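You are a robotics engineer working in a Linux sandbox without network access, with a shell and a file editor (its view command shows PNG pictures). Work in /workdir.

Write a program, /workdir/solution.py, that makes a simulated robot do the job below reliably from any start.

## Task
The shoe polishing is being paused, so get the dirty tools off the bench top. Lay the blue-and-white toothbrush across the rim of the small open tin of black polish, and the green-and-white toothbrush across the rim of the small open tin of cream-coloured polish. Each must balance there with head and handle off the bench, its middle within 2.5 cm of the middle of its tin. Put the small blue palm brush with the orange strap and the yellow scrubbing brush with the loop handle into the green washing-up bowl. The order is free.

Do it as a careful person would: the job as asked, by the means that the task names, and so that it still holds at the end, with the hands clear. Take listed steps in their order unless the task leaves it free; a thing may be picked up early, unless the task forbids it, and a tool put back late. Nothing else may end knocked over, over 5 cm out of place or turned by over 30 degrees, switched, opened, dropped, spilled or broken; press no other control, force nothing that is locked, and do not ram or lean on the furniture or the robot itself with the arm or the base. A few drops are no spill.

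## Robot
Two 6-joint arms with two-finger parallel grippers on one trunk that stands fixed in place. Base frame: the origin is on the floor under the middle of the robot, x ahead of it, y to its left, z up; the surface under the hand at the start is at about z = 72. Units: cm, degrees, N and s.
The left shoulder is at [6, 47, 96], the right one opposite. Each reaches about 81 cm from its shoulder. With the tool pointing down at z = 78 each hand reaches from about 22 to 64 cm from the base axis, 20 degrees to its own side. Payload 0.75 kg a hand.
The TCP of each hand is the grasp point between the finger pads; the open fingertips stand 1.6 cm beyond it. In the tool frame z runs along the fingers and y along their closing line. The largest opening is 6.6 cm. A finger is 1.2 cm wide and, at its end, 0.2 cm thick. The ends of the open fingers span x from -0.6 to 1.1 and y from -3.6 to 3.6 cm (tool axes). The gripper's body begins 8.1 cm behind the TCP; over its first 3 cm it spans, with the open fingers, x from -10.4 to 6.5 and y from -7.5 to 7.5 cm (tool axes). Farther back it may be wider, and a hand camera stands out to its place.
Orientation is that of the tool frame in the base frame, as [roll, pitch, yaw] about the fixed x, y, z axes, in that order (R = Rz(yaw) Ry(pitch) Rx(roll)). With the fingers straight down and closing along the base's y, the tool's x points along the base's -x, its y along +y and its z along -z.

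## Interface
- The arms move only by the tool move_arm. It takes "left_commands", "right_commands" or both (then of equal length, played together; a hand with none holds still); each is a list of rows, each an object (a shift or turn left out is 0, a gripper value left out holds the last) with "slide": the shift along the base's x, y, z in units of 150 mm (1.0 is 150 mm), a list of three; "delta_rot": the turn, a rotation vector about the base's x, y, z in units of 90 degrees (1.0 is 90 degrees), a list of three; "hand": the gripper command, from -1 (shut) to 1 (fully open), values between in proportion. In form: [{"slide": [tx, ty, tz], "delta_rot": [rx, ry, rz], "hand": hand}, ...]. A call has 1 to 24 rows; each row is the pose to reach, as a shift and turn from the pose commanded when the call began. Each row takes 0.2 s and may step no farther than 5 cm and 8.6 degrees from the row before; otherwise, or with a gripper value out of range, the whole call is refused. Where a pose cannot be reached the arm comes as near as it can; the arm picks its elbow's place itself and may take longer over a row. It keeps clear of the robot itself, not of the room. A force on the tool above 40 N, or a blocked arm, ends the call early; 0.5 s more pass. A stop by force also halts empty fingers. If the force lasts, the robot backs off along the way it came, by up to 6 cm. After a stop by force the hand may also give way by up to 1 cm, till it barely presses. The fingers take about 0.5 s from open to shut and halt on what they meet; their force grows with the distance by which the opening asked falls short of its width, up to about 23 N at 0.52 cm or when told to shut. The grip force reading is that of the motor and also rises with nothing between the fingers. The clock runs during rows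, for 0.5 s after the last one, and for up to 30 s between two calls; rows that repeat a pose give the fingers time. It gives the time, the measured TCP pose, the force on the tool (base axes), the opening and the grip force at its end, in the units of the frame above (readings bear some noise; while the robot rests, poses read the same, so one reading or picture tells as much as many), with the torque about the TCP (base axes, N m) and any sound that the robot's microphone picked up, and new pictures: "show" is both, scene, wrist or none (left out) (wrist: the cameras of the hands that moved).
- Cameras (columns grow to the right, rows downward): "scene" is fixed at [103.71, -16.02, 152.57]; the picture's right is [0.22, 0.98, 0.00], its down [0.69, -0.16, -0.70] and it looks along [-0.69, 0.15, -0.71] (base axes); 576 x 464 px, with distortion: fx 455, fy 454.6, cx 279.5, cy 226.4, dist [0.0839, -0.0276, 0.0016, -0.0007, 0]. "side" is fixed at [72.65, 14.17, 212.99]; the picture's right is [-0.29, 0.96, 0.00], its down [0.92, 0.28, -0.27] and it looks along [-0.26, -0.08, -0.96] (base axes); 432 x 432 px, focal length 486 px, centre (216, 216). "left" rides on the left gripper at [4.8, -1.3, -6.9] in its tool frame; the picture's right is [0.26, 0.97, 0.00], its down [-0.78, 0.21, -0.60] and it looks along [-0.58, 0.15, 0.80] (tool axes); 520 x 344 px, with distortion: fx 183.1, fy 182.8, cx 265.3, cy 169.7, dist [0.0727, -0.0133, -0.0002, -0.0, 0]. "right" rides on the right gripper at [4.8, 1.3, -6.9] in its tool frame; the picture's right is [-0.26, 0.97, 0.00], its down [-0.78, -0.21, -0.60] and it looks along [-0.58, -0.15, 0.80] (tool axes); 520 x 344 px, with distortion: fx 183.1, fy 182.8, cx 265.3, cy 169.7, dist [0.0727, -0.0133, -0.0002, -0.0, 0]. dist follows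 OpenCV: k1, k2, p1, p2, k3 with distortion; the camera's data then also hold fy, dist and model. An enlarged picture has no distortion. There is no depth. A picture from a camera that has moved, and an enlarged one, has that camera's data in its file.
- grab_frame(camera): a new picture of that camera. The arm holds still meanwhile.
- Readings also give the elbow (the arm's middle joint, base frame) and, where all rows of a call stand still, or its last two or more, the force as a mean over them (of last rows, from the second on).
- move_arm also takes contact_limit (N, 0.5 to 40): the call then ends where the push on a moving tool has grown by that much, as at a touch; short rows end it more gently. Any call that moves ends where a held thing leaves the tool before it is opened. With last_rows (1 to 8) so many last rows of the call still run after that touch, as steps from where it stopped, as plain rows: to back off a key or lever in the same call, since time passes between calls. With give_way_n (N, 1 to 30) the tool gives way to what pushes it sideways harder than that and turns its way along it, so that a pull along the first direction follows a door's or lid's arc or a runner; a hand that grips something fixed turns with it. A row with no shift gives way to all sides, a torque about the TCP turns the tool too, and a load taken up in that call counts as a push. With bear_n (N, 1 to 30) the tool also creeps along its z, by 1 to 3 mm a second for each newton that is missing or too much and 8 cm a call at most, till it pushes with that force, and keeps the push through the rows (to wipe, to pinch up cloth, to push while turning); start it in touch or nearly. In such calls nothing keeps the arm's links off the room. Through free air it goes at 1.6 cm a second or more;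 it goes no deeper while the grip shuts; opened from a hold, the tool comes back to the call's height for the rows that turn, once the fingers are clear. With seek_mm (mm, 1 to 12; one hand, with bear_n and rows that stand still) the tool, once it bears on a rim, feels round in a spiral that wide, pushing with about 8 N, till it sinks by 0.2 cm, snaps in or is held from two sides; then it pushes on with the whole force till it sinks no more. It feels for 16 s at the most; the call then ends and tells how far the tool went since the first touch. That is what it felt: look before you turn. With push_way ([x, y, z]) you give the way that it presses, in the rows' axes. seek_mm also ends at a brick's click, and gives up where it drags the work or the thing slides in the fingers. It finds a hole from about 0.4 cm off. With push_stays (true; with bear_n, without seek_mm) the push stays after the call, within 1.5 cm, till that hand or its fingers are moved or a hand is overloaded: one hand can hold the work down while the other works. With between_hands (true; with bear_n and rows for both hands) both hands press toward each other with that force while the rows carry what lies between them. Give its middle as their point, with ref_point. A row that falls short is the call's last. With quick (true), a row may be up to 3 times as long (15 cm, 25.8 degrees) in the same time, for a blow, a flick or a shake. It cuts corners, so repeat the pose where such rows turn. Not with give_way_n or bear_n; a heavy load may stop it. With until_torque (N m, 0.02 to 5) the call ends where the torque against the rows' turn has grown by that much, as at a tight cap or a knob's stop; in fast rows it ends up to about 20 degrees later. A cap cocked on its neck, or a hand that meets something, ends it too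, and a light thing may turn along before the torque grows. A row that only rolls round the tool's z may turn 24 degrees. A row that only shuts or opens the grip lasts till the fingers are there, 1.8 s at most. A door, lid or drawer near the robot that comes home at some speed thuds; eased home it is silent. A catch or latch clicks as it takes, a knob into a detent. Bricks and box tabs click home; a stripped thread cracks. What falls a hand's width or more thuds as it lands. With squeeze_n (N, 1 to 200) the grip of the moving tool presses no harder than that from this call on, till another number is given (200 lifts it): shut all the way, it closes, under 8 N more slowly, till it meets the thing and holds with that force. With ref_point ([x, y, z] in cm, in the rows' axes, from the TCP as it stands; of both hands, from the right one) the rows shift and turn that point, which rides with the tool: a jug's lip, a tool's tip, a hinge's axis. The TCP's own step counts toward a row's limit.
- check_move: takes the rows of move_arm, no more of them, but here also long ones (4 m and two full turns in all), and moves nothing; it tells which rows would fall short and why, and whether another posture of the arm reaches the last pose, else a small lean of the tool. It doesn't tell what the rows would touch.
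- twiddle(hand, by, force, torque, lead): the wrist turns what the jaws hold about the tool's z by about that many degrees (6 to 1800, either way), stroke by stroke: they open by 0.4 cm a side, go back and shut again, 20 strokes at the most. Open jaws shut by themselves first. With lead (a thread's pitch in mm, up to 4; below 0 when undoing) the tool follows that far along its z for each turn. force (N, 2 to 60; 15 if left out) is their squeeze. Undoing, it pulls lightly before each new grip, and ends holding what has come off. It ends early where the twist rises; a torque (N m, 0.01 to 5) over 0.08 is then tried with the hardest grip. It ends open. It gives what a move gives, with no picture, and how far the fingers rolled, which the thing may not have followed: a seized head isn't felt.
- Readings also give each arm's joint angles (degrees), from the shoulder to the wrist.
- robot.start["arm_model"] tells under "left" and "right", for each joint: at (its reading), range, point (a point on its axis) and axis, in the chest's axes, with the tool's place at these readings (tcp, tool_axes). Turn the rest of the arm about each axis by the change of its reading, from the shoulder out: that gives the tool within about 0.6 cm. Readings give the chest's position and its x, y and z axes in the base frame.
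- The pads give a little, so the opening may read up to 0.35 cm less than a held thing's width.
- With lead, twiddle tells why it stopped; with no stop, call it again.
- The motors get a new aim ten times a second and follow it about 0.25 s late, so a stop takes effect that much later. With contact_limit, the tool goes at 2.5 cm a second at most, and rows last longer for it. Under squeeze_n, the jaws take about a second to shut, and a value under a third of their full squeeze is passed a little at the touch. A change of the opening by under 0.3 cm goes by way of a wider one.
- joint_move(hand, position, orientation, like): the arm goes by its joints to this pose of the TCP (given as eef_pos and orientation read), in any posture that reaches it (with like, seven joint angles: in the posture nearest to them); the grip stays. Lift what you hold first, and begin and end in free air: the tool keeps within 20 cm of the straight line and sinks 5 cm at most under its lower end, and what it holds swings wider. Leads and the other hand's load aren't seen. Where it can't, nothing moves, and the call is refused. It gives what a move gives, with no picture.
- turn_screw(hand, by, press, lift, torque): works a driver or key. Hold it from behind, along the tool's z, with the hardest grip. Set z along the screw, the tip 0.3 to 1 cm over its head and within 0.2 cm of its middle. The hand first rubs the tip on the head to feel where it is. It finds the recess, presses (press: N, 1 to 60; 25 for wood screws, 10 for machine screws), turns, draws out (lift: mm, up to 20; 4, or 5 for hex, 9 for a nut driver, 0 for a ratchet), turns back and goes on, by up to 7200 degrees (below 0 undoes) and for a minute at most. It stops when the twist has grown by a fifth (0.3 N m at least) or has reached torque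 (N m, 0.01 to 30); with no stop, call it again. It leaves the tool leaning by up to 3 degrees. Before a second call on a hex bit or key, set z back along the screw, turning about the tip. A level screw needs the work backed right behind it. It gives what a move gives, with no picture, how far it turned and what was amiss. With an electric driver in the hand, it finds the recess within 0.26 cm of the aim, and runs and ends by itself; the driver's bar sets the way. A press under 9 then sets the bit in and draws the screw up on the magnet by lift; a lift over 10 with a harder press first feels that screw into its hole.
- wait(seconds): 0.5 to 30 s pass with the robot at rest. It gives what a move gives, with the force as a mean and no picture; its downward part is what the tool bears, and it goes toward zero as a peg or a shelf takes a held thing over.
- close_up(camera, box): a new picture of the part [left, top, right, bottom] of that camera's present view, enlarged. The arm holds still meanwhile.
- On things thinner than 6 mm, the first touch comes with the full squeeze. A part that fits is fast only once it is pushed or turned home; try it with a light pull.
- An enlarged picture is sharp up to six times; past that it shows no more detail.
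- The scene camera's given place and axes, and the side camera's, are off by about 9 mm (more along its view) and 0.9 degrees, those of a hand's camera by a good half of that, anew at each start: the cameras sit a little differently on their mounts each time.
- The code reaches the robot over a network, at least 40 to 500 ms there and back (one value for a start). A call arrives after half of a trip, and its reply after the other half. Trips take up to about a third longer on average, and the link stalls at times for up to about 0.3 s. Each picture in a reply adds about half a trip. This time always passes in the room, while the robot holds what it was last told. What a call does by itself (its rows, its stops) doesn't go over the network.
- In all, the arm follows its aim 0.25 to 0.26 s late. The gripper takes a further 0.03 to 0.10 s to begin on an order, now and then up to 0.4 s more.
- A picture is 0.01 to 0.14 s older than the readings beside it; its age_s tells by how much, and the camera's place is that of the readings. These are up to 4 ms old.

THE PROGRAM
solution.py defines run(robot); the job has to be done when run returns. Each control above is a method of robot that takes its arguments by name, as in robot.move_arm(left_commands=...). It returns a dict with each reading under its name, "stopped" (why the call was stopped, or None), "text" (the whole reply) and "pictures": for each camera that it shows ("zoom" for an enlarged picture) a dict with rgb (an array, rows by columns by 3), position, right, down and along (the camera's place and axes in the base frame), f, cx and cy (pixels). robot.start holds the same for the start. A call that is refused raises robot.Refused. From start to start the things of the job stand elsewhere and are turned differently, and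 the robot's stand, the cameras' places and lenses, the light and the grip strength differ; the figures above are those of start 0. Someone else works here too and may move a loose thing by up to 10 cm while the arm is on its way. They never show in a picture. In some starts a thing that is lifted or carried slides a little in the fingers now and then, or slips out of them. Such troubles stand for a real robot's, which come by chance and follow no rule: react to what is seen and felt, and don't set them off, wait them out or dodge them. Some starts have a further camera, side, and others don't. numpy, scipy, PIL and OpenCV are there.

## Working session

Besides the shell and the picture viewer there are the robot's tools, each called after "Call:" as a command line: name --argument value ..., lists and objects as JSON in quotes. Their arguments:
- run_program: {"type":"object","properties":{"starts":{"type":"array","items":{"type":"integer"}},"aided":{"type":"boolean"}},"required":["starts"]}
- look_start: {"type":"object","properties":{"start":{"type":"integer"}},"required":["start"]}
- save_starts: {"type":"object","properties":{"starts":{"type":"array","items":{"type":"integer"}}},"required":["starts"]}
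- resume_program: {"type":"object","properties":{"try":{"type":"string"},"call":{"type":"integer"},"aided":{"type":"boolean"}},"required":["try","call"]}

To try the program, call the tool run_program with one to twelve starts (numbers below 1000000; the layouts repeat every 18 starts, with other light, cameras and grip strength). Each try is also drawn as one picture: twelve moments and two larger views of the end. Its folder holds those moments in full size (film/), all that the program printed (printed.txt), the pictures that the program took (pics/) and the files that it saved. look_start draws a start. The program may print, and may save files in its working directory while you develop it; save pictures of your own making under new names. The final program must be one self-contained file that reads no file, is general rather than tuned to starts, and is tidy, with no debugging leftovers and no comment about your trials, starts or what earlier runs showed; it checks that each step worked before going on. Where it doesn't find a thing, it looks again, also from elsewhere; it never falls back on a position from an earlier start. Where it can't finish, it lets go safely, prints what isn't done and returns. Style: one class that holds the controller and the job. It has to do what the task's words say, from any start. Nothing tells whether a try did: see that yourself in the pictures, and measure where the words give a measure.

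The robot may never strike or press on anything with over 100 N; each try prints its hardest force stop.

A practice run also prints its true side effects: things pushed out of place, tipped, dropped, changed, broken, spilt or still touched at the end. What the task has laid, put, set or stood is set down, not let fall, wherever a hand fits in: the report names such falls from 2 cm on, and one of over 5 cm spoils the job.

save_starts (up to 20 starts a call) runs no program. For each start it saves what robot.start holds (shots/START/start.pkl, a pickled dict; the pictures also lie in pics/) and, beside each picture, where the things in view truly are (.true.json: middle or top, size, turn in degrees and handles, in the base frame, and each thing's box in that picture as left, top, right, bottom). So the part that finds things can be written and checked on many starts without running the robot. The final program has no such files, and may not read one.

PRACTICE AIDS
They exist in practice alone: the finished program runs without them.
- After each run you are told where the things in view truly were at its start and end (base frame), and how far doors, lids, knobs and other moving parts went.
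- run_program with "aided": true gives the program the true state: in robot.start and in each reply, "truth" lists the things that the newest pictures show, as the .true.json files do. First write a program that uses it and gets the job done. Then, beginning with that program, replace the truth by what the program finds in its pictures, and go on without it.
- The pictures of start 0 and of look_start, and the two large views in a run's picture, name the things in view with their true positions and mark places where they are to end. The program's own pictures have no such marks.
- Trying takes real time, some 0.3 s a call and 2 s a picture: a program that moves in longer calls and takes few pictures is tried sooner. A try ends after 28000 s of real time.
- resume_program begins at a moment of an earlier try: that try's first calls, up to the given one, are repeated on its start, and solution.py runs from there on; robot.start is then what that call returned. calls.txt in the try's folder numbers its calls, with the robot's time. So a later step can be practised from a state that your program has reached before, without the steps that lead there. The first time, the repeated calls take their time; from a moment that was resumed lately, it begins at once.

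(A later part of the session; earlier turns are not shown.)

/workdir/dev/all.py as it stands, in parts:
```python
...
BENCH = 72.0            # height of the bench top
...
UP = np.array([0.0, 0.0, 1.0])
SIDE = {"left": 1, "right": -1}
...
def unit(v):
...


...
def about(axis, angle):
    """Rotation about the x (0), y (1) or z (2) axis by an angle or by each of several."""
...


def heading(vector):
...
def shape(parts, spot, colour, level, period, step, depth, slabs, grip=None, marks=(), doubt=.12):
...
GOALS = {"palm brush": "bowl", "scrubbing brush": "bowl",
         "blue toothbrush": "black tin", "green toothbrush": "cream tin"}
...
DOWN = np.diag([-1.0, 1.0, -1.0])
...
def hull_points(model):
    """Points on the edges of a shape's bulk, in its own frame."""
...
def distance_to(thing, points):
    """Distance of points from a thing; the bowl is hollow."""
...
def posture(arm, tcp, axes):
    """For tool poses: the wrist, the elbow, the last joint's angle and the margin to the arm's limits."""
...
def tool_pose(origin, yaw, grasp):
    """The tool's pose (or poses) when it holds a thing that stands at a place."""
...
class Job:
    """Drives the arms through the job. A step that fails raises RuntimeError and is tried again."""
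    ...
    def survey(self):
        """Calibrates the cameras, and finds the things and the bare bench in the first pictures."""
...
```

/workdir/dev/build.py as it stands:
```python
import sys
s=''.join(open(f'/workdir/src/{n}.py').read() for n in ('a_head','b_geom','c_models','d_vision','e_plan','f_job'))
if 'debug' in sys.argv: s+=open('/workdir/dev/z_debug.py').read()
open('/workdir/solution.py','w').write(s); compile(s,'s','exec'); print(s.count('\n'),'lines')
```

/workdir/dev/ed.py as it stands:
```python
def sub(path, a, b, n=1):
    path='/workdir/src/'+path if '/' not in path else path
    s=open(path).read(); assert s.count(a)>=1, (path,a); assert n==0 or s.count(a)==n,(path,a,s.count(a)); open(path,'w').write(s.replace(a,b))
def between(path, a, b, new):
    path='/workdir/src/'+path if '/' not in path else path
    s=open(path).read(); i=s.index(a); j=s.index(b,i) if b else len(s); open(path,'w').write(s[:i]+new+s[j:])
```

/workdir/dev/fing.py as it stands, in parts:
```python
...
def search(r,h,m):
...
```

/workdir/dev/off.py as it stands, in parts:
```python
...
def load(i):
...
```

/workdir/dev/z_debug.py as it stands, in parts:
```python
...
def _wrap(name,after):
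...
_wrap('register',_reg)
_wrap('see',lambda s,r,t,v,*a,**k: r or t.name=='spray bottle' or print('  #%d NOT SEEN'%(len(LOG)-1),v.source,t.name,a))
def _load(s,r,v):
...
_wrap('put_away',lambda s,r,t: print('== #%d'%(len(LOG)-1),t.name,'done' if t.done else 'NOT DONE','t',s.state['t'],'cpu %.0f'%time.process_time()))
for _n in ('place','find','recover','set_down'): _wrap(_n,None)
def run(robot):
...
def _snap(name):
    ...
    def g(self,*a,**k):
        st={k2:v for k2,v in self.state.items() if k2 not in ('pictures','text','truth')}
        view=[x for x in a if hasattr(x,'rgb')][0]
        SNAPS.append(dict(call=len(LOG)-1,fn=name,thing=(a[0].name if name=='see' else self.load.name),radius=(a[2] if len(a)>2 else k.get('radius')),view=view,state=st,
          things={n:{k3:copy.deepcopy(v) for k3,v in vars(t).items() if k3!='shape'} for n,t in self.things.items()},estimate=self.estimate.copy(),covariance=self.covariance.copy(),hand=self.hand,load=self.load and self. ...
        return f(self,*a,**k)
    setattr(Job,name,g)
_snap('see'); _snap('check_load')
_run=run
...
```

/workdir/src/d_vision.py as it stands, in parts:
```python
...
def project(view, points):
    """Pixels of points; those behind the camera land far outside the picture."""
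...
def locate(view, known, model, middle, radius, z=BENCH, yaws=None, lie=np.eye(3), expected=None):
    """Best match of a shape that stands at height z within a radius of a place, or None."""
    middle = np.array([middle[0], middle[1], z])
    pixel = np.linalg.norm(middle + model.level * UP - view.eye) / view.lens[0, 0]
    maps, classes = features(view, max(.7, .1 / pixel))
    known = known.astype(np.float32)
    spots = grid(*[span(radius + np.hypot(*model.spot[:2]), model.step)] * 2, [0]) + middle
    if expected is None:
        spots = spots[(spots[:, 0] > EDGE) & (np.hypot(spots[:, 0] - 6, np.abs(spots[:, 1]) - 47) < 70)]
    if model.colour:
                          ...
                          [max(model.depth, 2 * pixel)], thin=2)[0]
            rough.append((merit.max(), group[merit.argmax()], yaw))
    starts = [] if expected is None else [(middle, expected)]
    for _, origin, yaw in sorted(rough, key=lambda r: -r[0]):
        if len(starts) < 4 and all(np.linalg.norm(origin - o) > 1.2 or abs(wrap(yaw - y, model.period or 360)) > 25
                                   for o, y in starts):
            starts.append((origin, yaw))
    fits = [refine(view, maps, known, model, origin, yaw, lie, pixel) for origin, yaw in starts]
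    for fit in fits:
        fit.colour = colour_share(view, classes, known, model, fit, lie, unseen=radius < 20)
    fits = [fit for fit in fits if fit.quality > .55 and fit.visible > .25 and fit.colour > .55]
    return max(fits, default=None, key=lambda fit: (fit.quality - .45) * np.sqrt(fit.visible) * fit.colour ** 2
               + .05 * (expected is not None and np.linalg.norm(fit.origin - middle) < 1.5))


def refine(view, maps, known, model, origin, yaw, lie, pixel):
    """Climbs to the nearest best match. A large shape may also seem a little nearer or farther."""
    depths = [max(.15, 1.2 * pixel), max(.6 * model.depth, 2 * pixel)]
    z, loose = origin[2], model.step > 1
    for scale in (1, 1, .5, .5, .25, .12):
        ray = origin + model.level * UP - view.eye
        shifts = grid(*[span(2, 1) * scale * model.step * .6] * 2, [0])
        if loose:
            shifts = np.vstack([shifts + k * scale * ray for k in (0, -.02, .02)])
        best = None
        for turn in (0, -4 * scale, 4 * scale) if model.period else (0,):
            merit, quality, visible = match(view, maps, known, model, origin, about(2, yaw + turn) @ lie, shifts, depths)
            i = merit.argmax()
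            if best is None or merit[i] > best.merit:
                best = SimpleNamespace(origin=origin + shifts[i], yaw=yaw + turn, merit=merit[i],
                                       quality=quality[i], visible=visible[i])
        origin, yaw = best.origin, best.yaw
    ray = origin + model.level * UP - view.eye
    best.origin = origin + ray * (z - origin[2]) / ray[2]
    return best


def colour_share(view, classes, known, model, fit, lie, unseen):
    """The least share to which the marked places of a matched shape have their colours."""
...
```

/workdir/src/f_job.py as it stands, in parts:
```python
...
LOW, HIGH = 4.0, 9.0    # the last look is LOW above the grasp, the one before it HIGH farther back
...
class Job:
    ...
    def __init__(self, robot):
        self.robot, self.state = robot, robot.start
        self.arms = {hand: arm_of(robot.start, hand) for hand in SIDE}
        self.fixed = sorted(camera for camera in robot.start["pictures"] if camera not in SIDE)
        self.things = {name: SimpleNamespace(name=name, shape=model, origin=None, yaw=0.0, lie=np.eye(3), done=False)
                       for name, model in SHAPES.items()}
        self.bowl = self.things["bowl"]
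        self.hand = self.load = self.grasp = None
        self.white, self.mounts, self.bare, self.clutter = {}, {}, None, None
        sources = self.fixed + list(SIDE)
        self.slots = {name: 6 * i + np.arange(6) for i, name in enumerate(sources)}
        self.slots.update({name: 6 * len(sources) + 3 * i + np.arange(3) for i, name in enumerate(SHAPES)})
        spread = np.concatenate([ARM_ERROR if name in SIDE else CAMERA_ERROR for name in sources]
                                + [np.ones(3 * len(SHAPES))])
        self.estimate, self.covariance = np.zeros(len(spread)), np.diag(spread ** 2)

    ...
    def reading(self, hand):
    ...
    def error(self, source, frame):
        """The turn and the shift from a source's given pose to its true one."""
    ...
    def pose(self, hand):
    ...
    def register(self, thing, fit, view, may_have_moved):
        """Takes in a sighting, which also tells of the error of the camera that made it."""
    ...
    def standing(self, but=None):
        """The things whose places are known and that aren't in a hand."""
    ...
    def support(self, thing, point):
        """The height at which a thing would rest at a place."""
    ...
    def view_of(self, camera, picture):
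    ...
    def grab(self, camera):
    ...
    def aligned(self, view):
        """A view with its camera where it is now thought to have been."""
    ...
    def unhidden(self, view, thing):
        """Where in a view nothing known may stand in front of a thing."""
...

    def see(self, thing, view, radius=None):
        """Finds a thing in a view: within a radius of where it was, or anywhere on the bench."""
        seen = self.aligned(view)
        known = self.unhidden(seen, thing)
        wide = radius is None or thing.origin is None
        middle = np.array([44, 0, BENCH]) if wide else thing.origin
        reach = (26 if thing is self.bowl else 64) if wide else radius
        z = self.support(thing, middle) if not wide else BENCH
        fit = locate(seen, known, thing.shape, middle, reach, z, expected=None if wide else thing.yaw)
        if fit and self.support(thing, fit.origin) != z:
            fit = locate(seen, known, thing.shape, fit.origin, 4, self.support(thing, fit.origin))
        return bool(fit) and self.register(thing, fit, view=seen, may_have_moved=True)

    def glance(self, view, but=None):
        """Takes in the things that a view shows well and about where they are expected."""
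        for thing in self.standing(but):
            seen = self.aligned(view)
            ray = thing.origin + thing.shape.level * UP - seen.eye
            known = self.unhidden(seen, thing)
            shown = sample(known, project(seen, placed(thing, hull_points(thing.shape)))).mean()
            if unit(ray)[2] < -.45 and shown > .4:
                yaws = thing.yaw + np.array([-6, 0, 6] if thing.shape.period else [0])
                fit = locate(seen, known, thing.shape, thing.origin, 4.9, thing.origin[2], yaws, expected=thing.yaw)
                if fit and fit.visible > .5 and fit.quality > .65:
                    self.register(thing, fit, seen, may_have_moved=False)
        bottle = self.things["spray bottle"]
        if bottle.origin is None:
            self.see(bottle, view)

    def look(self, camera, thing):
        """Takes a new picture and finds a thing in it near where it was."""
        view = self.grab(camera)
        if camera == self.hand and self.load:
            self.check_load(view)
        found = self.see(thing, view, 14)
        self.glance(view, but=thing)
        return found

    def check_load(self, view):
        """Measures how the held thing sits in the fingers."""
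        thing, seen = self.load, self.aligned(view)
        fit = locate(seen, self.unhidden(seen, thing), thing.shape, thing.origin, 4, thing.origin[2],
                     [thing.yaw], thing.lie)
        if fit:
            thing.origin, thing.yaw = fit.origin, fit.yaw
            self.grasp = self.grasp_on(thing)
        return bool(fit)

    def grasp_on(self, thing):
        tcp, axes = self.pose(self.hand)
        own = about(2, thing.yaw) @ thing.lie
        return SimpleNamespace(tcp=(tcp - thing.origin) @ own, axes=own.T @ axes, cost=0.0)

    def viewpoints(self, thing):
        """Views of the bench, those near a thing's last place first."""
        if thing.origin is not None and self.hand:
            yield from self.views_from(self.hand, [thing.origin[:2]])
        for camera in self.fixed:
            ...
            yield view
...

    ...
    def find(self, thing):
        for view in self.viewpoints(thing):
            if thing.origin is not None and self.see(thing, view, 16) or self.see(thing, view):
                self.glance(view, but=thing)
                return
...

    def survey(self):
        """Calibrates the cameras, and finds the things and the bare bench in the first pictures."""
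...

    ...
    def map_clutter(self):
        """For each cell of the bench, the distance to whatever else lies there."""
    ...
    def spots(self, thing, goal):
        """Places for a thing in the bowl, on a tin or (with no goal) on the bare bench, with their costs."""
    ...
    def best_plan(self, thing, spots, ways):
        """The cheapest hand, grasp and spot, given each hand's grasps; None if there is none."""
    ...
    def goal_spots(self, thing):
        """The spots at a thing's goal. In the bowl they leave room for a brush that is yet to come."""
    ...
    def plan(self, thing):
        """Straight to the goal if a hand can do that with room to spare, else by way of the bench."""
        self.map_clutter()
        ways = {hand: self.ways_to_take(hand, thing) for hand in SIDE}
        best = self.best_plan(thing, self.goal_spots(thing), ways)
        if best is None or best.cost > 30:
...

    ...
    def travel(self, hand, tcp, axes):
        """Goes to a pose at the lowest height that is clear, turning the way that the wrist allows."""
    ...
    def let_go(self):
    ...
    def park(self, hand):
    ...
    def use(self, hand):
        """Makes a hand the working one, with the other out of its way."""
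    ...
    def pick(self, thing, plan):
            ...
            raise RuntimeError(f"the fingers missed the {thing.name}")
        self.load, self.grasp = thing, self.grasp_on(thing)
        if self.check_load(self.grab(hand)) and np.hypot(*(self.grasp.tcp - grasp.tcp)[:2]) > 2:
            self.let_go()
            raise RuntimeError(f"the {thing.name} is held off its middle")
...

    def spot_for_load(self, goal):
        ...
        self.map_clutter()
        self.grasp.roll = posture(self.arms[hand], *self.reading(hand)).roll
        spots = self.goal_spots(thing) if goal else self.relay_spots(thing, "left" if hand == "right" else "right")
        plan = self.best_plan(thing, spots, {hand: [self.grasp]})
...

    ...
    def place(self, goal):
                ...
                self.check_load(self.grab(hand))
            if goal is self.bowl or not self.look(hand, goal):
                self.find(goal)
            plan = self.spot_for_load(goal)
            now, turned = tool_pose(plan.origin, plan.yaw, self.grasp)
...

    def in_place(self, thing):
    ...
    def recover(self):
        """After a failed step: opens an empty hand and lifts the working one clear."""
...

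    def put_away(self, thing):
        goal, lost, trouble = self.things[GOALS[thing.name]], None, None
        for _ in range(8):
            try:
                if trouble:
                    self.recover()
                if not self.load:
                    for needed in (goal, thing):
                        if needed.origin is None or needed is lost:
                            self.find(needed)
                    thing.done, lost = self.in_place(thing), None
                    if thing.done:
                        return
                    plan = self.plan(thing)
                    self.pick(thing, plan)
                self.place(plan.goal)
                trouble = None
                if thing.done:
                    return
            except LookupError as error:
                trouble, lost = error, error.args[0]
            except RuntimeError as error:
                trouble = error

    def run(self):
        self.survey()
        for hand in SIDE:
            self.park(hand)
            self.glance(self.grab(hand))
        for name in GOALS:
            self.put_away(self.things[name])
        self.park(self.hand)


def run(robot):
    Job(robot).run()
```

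```bash
cd /workdir/dev; export OMP_NUM_THREADS=1; cat > t20.py <<'E'
from off import *
sc=lambda f:(f.quality-.45)*np.sqrt(f.visible)*f.colour**2
reg=Job.register
for i in map(int,sys.argv[1:]):
    s,T=load(i); out=[]
    def r(self,t,fit,view,may_have_moved):
        if may_have_moved: out.append('%s/%s q%.2f v%.2f c%.2f s%.2f'%(t.name[:7],view.source[:2],fit.quality,fit.visible,fit.colour,sc(fit))+(' BAD %s'%fit.origin if t.name in T and np.hypot(*(fit.origin[:2]-T[t.name]['centre'][:2]))>4 else ''))
        return reg(self,t,fit,view,may_have_moved)
    Job.register=r
    J=Job(SimpleNamespace(start=s)); J.survey(); print(i,' | '.join(out))
E
python3 t20.py $(seq 0 17)
```

```text
0 bowl/sc q0.83 v1.00 c1.00 s0.38 | scrubbi/sc q0.93 v1.00 c0.99 s0.48 | palm br/sc q0.88 v1.00 c0.64 s0.17 | blue to/sc q0.88 v1.00 c1.00 s0.43 | green t/sc q0.75 v0.61 c1.00 s0.23 BAD [41.72 15.38 72.  ] | black t/sc q0.77 v1.00 c0.92 s0.27 | cream t/sc q0.93 v1.00 c1.00 s0.48
1 bowl/sc q0.79 v1.00 c1.00 s0.34 | scrubbi/sc q0.92 v1.00 c1.00 s0.47 | palm br/sc q0.84 v1.00 c0.74 s0.22 | blue to/sc q0.88 v1.00 c1.00 s0.43 | green t/sc q0.78 v1.00 c0.84 s0.23 | black t/sc q0.81 v1.00 c0.88 s0.28 | cream t/sc q0.94 v1.00 c1.00 s0.49
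2 spray b/sc q0.66 v1.00 c0.79 s0.13 | bowl/sc q0.67 v1.00 c1.00 s0.22 | scrubbi/sc q0.86 v0.86 c0.94 s0.34 BAD [ 36.88 -44.44  72.  ] | palm br/sc q0.88 v1.00 c0.72 s0.23 | blue to/sc q0.86 v1.00 c1.00 s0.41 | green t/sc q0.73 v1.00 c0.95 s0.25 | black t/sc q0.82 v1.00 c0.91 s0.31 | cream t/sc q0.89 v1.00 c1.00 s0.44
3 bowl/sc q0.79 v1.00 c1.00 s0.34 | scrubbi/sc q0.93 v1.00 c1.00 s0.47 | palm br/sc q0.85 v1.00 c0.82 s0.26 | blue to/sc q0.87 v1.00 c1.00 s0.42 | green t/sc q0.80 v1.00 c0.84 s0.24 | black t/sc q0.80 v1.00 c0.89 s0.28 | cream t/sc q0.95 v1.00 c1.00 s0.50
4 bowl/sc q0.85 v1.00 c1.00 s0.40 | scrubbi/sc q0.96 v1.00 c1.00 s0.51 | palm br/sc q0.84 v1.00 c0.69 s0.19 | blue to/sc q0.86 v1.00 c1.00 s0.41 | green t/sc q0.83 v1.00 c0.98 s0.36 | black t/sc q0.77 v1.00 c0.94 s0.28 | cream t/sc q0.93 v1.00 c1.00 s0.48
5 bowl/sc q0.69 v1.00 c1.00 s0.24 BAD [39.48 -3.97 72.  ] | scrubbi/sc q0.90 v1.00 c0.99 s0.45 BAD [ 29.08 -43.28  72.  ] | palm br/sc q0.87 v1.00 c0.65 s0.18 | blue to/sc q0.86 v1.00 c1.00 s0.41 | green t/sc q0.73 v1.00 c0.87 s0.21 BAD [ 45.54 -33.25  72.  ] | black t/sc q0.83 v1.00 c0.92 s0.32 | cream t/sc q0.92 v1.00 c1.00 s0.47
6 spray b/sc q0.67 v0.89 c0.63 s0.08 | bowl/sc q0.82 v1.00 c1.00 s0.37 | scrubbi/sc q0.95 v1.00 c0.99 s0.49 | palm br/sc q0.83 v1.00 c0.64 s0.16 | blue to/sc q0.89 v1.00 c1.00 s0.44 | green t/sc q0.82 v1.00 c0.92 s0.31 | black t/sc q0.84 v1.00 c0.76 s0.23 | cream t/sc q0.95 v1.00 c1.00 s0.50
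7 bowl/sc q0.80 v1.00 c1.00 s0.35 | scrubbi/sc q0.93 v1.00 c0.99 s0.47 | palm br/sc q0.87 v1.00 c0.65 s0.18 | blue to/sc q0.88 v1.00 c1.00 s0.43 | green t/sc q0.81 v1.00 c0.98 s0.34 | black t/sc q0.77 v1.00 c0.95 s0.29 | cream t/sc q0.94 v1.00 c1.00 s0.49
8 bowl/sc q0.78 v1.00 c1.00 s0.33 | scrubbi/sc q0.87 v1.00 c0.91 s0.35 | palm br/sc q0.87 v1.00 c0.63 s0.17 | blue to/sc q0.86 v1.00 c1.00 s0.41 | green t/sc q0.73 v1.00 c0.86 s0.21 | black t/sc q0.76 v1.00 c0.94 s0.27 | cream t/sc q0.89 v1.00 c1.00 s0.44
9 bowl/sc q0.69 v1.00 c1.00 s0.24 | spray b/sc q0.58 v0.74 c0.88 s0.08 | scrubbi/sc q0.84 v0.84 c0.98 s0.34 | palm br/sc q0.84 v1.00 c0.74 s0.22 | blue to/sc q0.89 v1.00 c1.00 s0.44 | green t/sc q0.72 v1.00 c0.99 s0.27 | black t/sc q0.82 v1.00 c0.87 s0.28 | cream t/sc q0.87 v1.00 c1.00 s0.42
10 bowl/sc q0.84 v1.00 c1.00 s0.39 | scrubbi/sc q0.94 v1.00 c1.00 s0.48 | palm br/sc q0.82 v0.72 c0.65 s0.13 BAD [25.14 34.3  72.  ] | blue to/sc q0.85 v0.87 c1.00 s0.37 BAD [35.54 37.7  72.  ] | green t/sc q0.86 v1.00 c1.00 s0.41 | black t/sc q0.82 v1.00 c0.82 s0.25 | cream t/sc q0.94 v1.00 c1.00 s0.49
11 bowl/sc q0.90 v1.00 c1.00 s0.45 | scrubbi/sc q0.97 v1.00 c1.00 s0.52 | palm br/sc q0.87 v1.00 c0.73 s0.23 | blue to/sc q0.87 v0.82 c1.00 s0.38 | green t/sc q0.85 v1.00 c1.00 s0.40 | black t/sc q0.80 v1.00 c0.89 s0.28 | cream t/sc q0.96 v1.00 c1.00 s0.51
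12 bowl/sc q0.81 v1.00 c1.00 s0.36 | scrubbi/sc q0.96 v1.00 c0.99 s0.50 | palm br/sc q0.84 v1.00 c0.76 s0.22 | blue to/sc q0.86 v0.97 c1.00 s0.41 | green t/sc q0.86 v1.00 c1.00 s0.41 | black t/sc q0.76 v1.00 c0.93 s0.27 | cream t/sc q0.96 v1.00 c1.00 s0.51
13 bowl/sc q0.78 v1.00 c1.00 s0.33 | scrubbi/sc q0.90 v1.00 c0.99 s0.44 | palm br/sc q0.83 v1.00 c0.82 s0.26 | blue to/sc q0.90 v1.00 c1.00 s0.45 | green t/sc q0.74 v1.00 c0.86 s0.22 | black t/sc q0.81 v1.00 c0.98 s0.35 | cream t/sc q0.94 v1.00 c1.00 s0.49
14 bowl/sc q0.83 v1.00 c1.00 s0.38 | scrubbi/sc q0.92 v1.00 c1.00 s0.47 | palm br/sc q0.86 v1.00 c0.76 s0.24 | blue to/sc q0.87 v1.00 c1.00 s0.42 | green t/sc q0.78 v1.00 c0.78 s0.20 | black t/sc q0.80 v1.00 c0.90 s0.29 | cream t/sc q0.95 v1.00 c1.00 s0.50
15 bowl/sc q0.81 v1.00 c1.00 s0.36 | scrubbi/sc q0.95 v1.00 c1.00 s0.50 | palm br/sc q0.85 v1.00 c0.77 s0.24 | blue to/sc q0.87 v1.00 c1.00 s0.42 | green t/sc q0.78 v1.00 c0.87 s0.25 | black t/sc q0.79 v1.00 c0.94 s0.30 | cream t/sc q0.94 v1.00 c1.00 s0.49
16 spray b/sc q0.68 v0.77 c0.63 s0.08 | bowl/sc q0.80 v1.00 c1.00 s0.35 | scrubbi/sc q0.93 v1.00 c1.00 s0.48 | palm br/sc q0.84 v0.61 c0.59 s0.10 | blue to/sc q0.84 v1.00 c1.00 s0.39 | green t/sc q0.77 v1.00 c0.92 s0.27 | black t/sc q0.76 v1.00 c0.90 s0.26 | cream t/sc q0.94 v1.00 c1.00 s0.49
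17 spray b/sc q0.56 v1.00 c0.79 s0.07 | bowl/sc q0.80 v0.76 c1.00 s0.31 | scrubbi/sc q0.89 v1.00 c0.98 s0.42 | palm br/sc q0.81 v1.00 c0.73 s0.19 | blue to/sc q0.88 v1.00 c1.00 s0.43 | green t/sc q0.77 v1.00 c0.97 s0.30 | black t/sc q0.83 v1.00 c1.00 s0.38 | cream t/sc q0.89 v1.00 c1.00 s0.44
```

```bash
cd /workdir/dev; export OMP_NUM_THREADS=1; python3 - <<'E'
from ed import *
between('d_vision.py','    for fit in fits:\n        fit.colour','def refine(','''    for fit in fits:
        fit.colour = colour_share(view, classes, known, model, fit, lie, unseen=expected is not None)
        fit.score = (fit.quality - .45) * fit.colour * fit.visible ** (1 if expected is None else .5)
        fit.score += .05 * (expected is not None and np.linalg.norm(fit.origin - middle) < 1.5)
    return [fit for fit in sorted(fits, key=lambda fit: -fit.score)
            if fit.quality > .55 and fit.visible > .25 and fit.colour > .55 and fit.score > .09]


''')
sub('d_vision.py','"""Best match of a shape that stands at height z within a radius of a place, or None."""','"""Matches, best first, of a shape that stands at height z within a radius of a place.\n\n    `expected` is the turn with which it is expected at that very place, if it is."""')
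between('f_job.py','    def see(self','    def glance(','''    def search(self, thing, view, radius=None):
        """The best match of a thing in a view: within a radius of where it was, or anywhere in reach."""
        seen = self.aligned(view)
        known = self.unhidden(seen, thing)
        if radius:
            z = self.support(thing, thing.origin)
            fits = locate(seen, known, thing.shape, thing.origin, radius, z, expected=thing.yaw)
        else:
            z = BENCH
            fits = locate(seen, known, thing.shape, (44, 0), 26 if thing is self.bowl else 64)
        for fit in fits:
            if self.support(thing, fit.origin) != z:
                again = locate(seen, known, thing.shape, fit.origin, 4, self.support(thing, fit.origin), expected=fit.yaw)
                fit = again[0] if again else fit
            if not self.taken(thing, fit):
                fit.view = seen
                return fit
        return None

    def taken(self, thing, fit):
        """Whether a match lies where another thing of the same height is known to be."""
        return any(other.shape.top == thing.shape.top and distance_to(other, hull_points(thing.shape) @ about(
            2, fit.yaw).T + fit.origin).min() < -.3 for other in self.standing(but=thing))

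    def see(self, thing, views, radius=None):
        """Takes in the best sighting of a thing that some views give, if there is one."""
        fits = [fit for fit in (self.search(thing, view, radius) for view in views) if fit]
        if fits:
            fit = max(fits, key=lambda fit: fit.score)
            self.register(thing, fit, fit.view, may_have_moved=True)
        return bool(fits)

''')
sub('f_job.py','''                fit = locate(seen, known, thing.shape, thing.origin, 4.9, thing.origin[2], yaws, expected=thing.yaw)
                if fit and fit.visible > .5 and fit.quality > .65:
                    self.register(thing, fit, seen, may_have_moved=False)
''','''                for fit in locate(seen, known, thing.shape, thing.origin, 4.9, thing.origin[2], yaws,
                                  expected=thing.yaw)[:1]:
                    if fit.visible > .5 and fit.quality > .65:
                        self.register(thing, fit, seen, may_have_moved=False)
''')
sub('f_job.py','self.see(bottle, view)','self.see(bottle, [view])')
sub('f_job.py','found = self.see(thing, view, 14)','found = self.see(thing, [view], 14)')
sub('f_job.py','''        fit = locate(seen, self.unhidden(seen, thing), thing.shape, thing.origin, 4, thing.origin[2],
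                     [thing.yaw], thing.lie)
        if fit:
            thing.origin, thing.yaw = fit.origin, fit.yaw
            self.grasp = self.grasp_on(thing)
        return bool(fit)
''','''        fits = locate(seen, self.unhidden(seen, thing), thing.shape, thing.origin, 4, thing.origin[2],
                      [thing.yaw], thing.lie, thing.yaw)
        if fits and np.linalg.norm(fits[0].origin - thing.origin) > 1.8:
            thing.origin, thing.yaw = fits[0].origin, fits[0].yaw
            self.grasp = self.grasp_on(thing)
        return bool(fits)
''')
between('f_job.py','    def viewpoints(self','    def survey(','''    def fixed_views(self):
        """Views by the fixed cameras: whole, and enlarged on each half of the bench."""
        views = []
        for camera in self.fixed:
            view = self.grab(camera)
            views.append(view)
            height, width = view.known.shape
            for y in (-30, 30):
                corner = project(self.aligned(view), [42, y, BENCH]) - [width / 4, height / 4]
                left, top = np.clip(corner, 0, [width / 2, height / 2]).astype(int).tolist()
                box = [left, top, left + width // 2, top + height // 2]
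                views.append(self.view_of(camera, self.robot.close_up(camera=camera, box=box)["pictures"]["zoom"]))
        return views

    def view_from(self, hand, place):
        """A view by an empty hand from high over a place."""
        self.use(hand)
        shoulder = self.arms[hand].shoulder
        out = np.r_[place[:2], shoulder[2]] - shoulder
        tcp = shoulder + unit(out) * np.clip(np.linalg.norm(out) - 2, 24, 48)
        tcp[2] = BENCH + 28
        self.travel(hand, tcp, about(2, heading(out)) @ DOWN)
        return self.grab(hand)

    def viewpoints(self, thing):
        """Groups of views and the radius to search in them: near a thing's last place first, then all over."""
        if thing.origin is not None and self.hand and not self.load:
            yield [self.view_from(self.hand, thing.origin)], 18
            self.park(self.hand)
        yield self.fixed_views(), None
        for hand, side in SIDE.items() if not self.load else ():
            for x, y in ((30, 42), (32, 22), (54, 32), (42, 4)):
                yield [self.view_from(hand, (x, y * side))], None

    def find(self, thing):
        for views, radius in self.viewpoints(thing):
            if self.see(thing, views, radius):
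                self.glance(views[0], but=thing)
                return
        raise RuntimeError(f"the {thing.name} can't be seen")

''')
sub('f_job.py','self.see(thing, view)\n','self.see(thing, [view])\n')
sub('f_job.py','''            if goal is self.bowl or not self.look(hand, goal):
                self.find(goal)
''','''            if (goal is self.bowl or not self.look(hand, goal)) and not self.look(self.fixed[0], goal):
                self.find(goal)
''')
sub('/workdir/dev/z_debug.py',"_wrap('see',lambda s,r,t,v,*a,**k:","_wrap('search',lambda s,r,t,v,*a,**k:")
sub('/workdir/dev/z_debug.py',"if name=='see'","if name=='search'")
sub('/workdir/dev/z_debug.py',"_snap('see')","_snap('search')")
sub('/workdir/dev/t20.py',"sc(fit)","fit.score")
sub('/workdir/dev/t20.py',"[:2]))>4","[:2]))>6")
E
python3 t20.py $(seq 0 17) | grep -o "^[0-9]* \|spray[^|]*\|[^|]*BAD[^|]*\|green[^|]*\|palm[^|]*" | tr '\n' ' ' | fold -w 200
```

```text
0  palm br/sc q0.88 v1.00 c0.64 s0.27  green t/sc q0.77 v1.00 c0.80 s0.26  1  palm br/sc q0.84 v1.00 c0.74 s0.29  green t/sc q0.78 v1.00 c0.84 s0.27  2  spray b/sc q0.66 v1.00 c0.79 s0.16  palm br/sc 
q0.88 v1.00 c0.72 s0.31  green t/sc q0.73 v1.00 c0.95 s0.26  3  palm br/sc q0.85 v1.00 c0.82 s0.32  green t/sc q0.80 v1.00 c0.84 s0.29  4  palm br/sc q0.84 v1.00 c0.69 s0.27  green t/sc q0.83 v1.00 c0
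.98 s0.37  5  palm br/sc q0.87 v1.00 c0.65 s0.27  green t/sc q0.73 v1.00 c0.87 s0.24  6  spray b/sc q0.67 v0.89 c0.63 s0.12  palm br/sc q0.87 v1.00 c0.62 s0.26  green t/sc q0.82 v1.00 c0.92 s0.34  7  
palm br/sc q0.87 v1.00 c0.65 s0.27  green t/sc q0.81 v1.00 c0.98 s0.35  8  palm br/sc q0.87 v1.00 c0.63 s0.27  green t/sc q0.73 v1.00 c0.86 s0.24  9  palm br/sc q0.84 v1.00 c0.74 s0.29  green t/sc q0.
72 v1.00 c0.99 s0.27  10  palm br/sc q0.82 v0.72 c0.65 s0.18  green t/sc q0.86 v1.00 c1.00 s0.41  11  palm br/sc q0.87 v1.00 c0.73 s0.31  green t/sc q0.85 v1.00 c1.00 s0.40  12  palm br/sc q0.84 v1.00
 c0.76 s0.29  green t/sc q0.86 v1.00 c1.00 s0.41  13  palm br/sc q0.83 v1.00 c0.82 s0.31  green t/sc q0.74 v1.00 c0.86 s0.25  14  palm br/sc q0.86 v1.00 c0.76 s0.31  green t/sc q0.78 v1.00 c0.78 s0.26
  15  palm br/sc q0.85 v1.00 c0.77 s0.31  green t/sc q0.78 v1.00 c0.87 s0.29  16  spray b/sc q0.68 v0.77 c0.63 s0.11  palm br/sc q0.84 v0.61 c0.59 s0.14  green t/sc q0.77 v1.00 c0.92 s0.30  17  spray 
b/sc q0.56 v1.00 c0.79 s0.09  palm br/sc q0.81 v1.00 c0.73 s0.26  green t/sc q0.77 v1.00 c0.97 s0.31  
```

```bash
cd /workdir/dev; export OMP_NUM_THREADS=1; python3 - <<'E'
from ed import *
between('f_job.py','    def put_away(self',None,'''    def put_away(self, thing):
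        """Brings a thing to its goal, with new tries after whatever goes wrong."""
        goal, lost, trouble = self.things[GOALS[thing.name]], None, None
        for _ in range(8):
            try:
                if trouble:
                    self.recover()
                if not self.load:
                    for needed in (goal, thing):
                        if needed.origin is None or needed is lost:
                            self.find(needed)
                    thing.done, lost = self.in_place(thing), None
                    if thing.done:
                        return
                    plan = self.plan(thing)
                    self.pick(thing, plan)
                self.place(plan.goal)
                trouble = None
                if thing.done:
                    return
            except LookupError as error:
                lost = error.args[0]
                trouble = f"the {lost.name} isn't where it was"
            except (RuntimeError, self.robot.Refused) as error:
                trouble = str(error)
        thing.trouble = trouble or "it doesn't stay in place"

    def give_up(self):
        """Sets a held thing down on the bare bench or, failing that, on whatever is under it."""
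        thing, hand = self.load, self.hand
        plan = self.best_plan(thing, self.spots(thing, None), {hand: [self.grasp]})
        if plan:
            tcp, axes = tool_pose(plan.origin, plan.yaw, self.grasp)
            self.attempt(self.travel, hand, tcp + LOW * UP, axes)
        if self.load:
            tcp, axes = self.pose(hand)
            self.attempt(self.lower, hand, tcp + (BENCH - thing.origin[2]) * UP, axes, 2)
            self.let_go()
        self.recover()

    def attempt(self, step, *arguments):
        """Runs a step without which the job can go on."""
        try:
            step(*arguments)
        except (RuntimeError, self.robot.Refused) as error:
            print("A step failed:", error)

    def review(self):
        """Looks once more, with the hands out of the way, whether what is done has stayed so."""
        views = self.fixed_views()
        for name, goal in GOALS.items():
            thing = self.things[name]
            if thing.done:
                self.see(self.things[goal], views, 14)
                thing.done = self.in_place(thing) if self.see(thing, views, 14) or goal == "bowl" else False

    def run(self):
        self.survey()
        for hand in SIDE:
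            self.attempt(self.park, hand)
            self.glance(self.grab(hand))
        things = [self.things[name] for name in GOALS]
        for _ in range(3):
            for thing in things:
                if not thing.done:
                    self.put_away(thing)
                if self.load:
                    self.attempt(self.give_up)
            if self.hand:
                self.attempt(self.park, self.hand)
            self.review()
            if all(thing.done for thing in things):
                break
        for thing in things:
            if not thing.done:
                print(f"Not done: the {thing.name} isn't at the {GOALS[thing.name]} ({thing.trouble}).")


def run(robot):
    Job(robot).run()
''')
sub('f_job.py',"lie=np.eye(3), done=False)","lie=np.eye(3),\n                                             done=False, trouble=\"it has moved\")")
sub('f_job.py',"        self.load, self.grasp = thing, self.grasp_on(thing)\n","        self.load, self.grasp = thing, self.grasp_on(thing)\n        self.grasp.roll = posture(self.arms[hand], *self.reading(hand)).roll\n")
sub('f_job.py',"        return SimpleNamespace(tcp=(tcp - thing.origin) @ own, axes=own.T @ axes, cost=0.0)","        return SimpleNamespace(tcp=(tcp - thing.origin) @ own, axes=own.T @ axes, cost=0.0,\n                               roll=posture(self.arms[self.hand], *self.reading(self.hand)).roll)")
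sub('f_job.py',"        self.grasp.roll = posture(self.arms[hand], *self.reading(hand)).roll\n","",0)
sub('f_job.py',"        self.map_clutter()\n        spots = self.goal_spots(thing) if","        self.map_clutter()\n        self.grasp = self.grasp_on(thing)\n        spots = self.goal_spots(thing) if")
sub('/workdir/dev/z_debug.py',"for _n in ('place',","_wrap('review',lambda s,r: print('REVIEW',{n:s.things[n].done for n in GOALS}))\nfor _n in ('place',")
E
cd ..; python3 dev/build.py debug
```

```text
1345 lines
```

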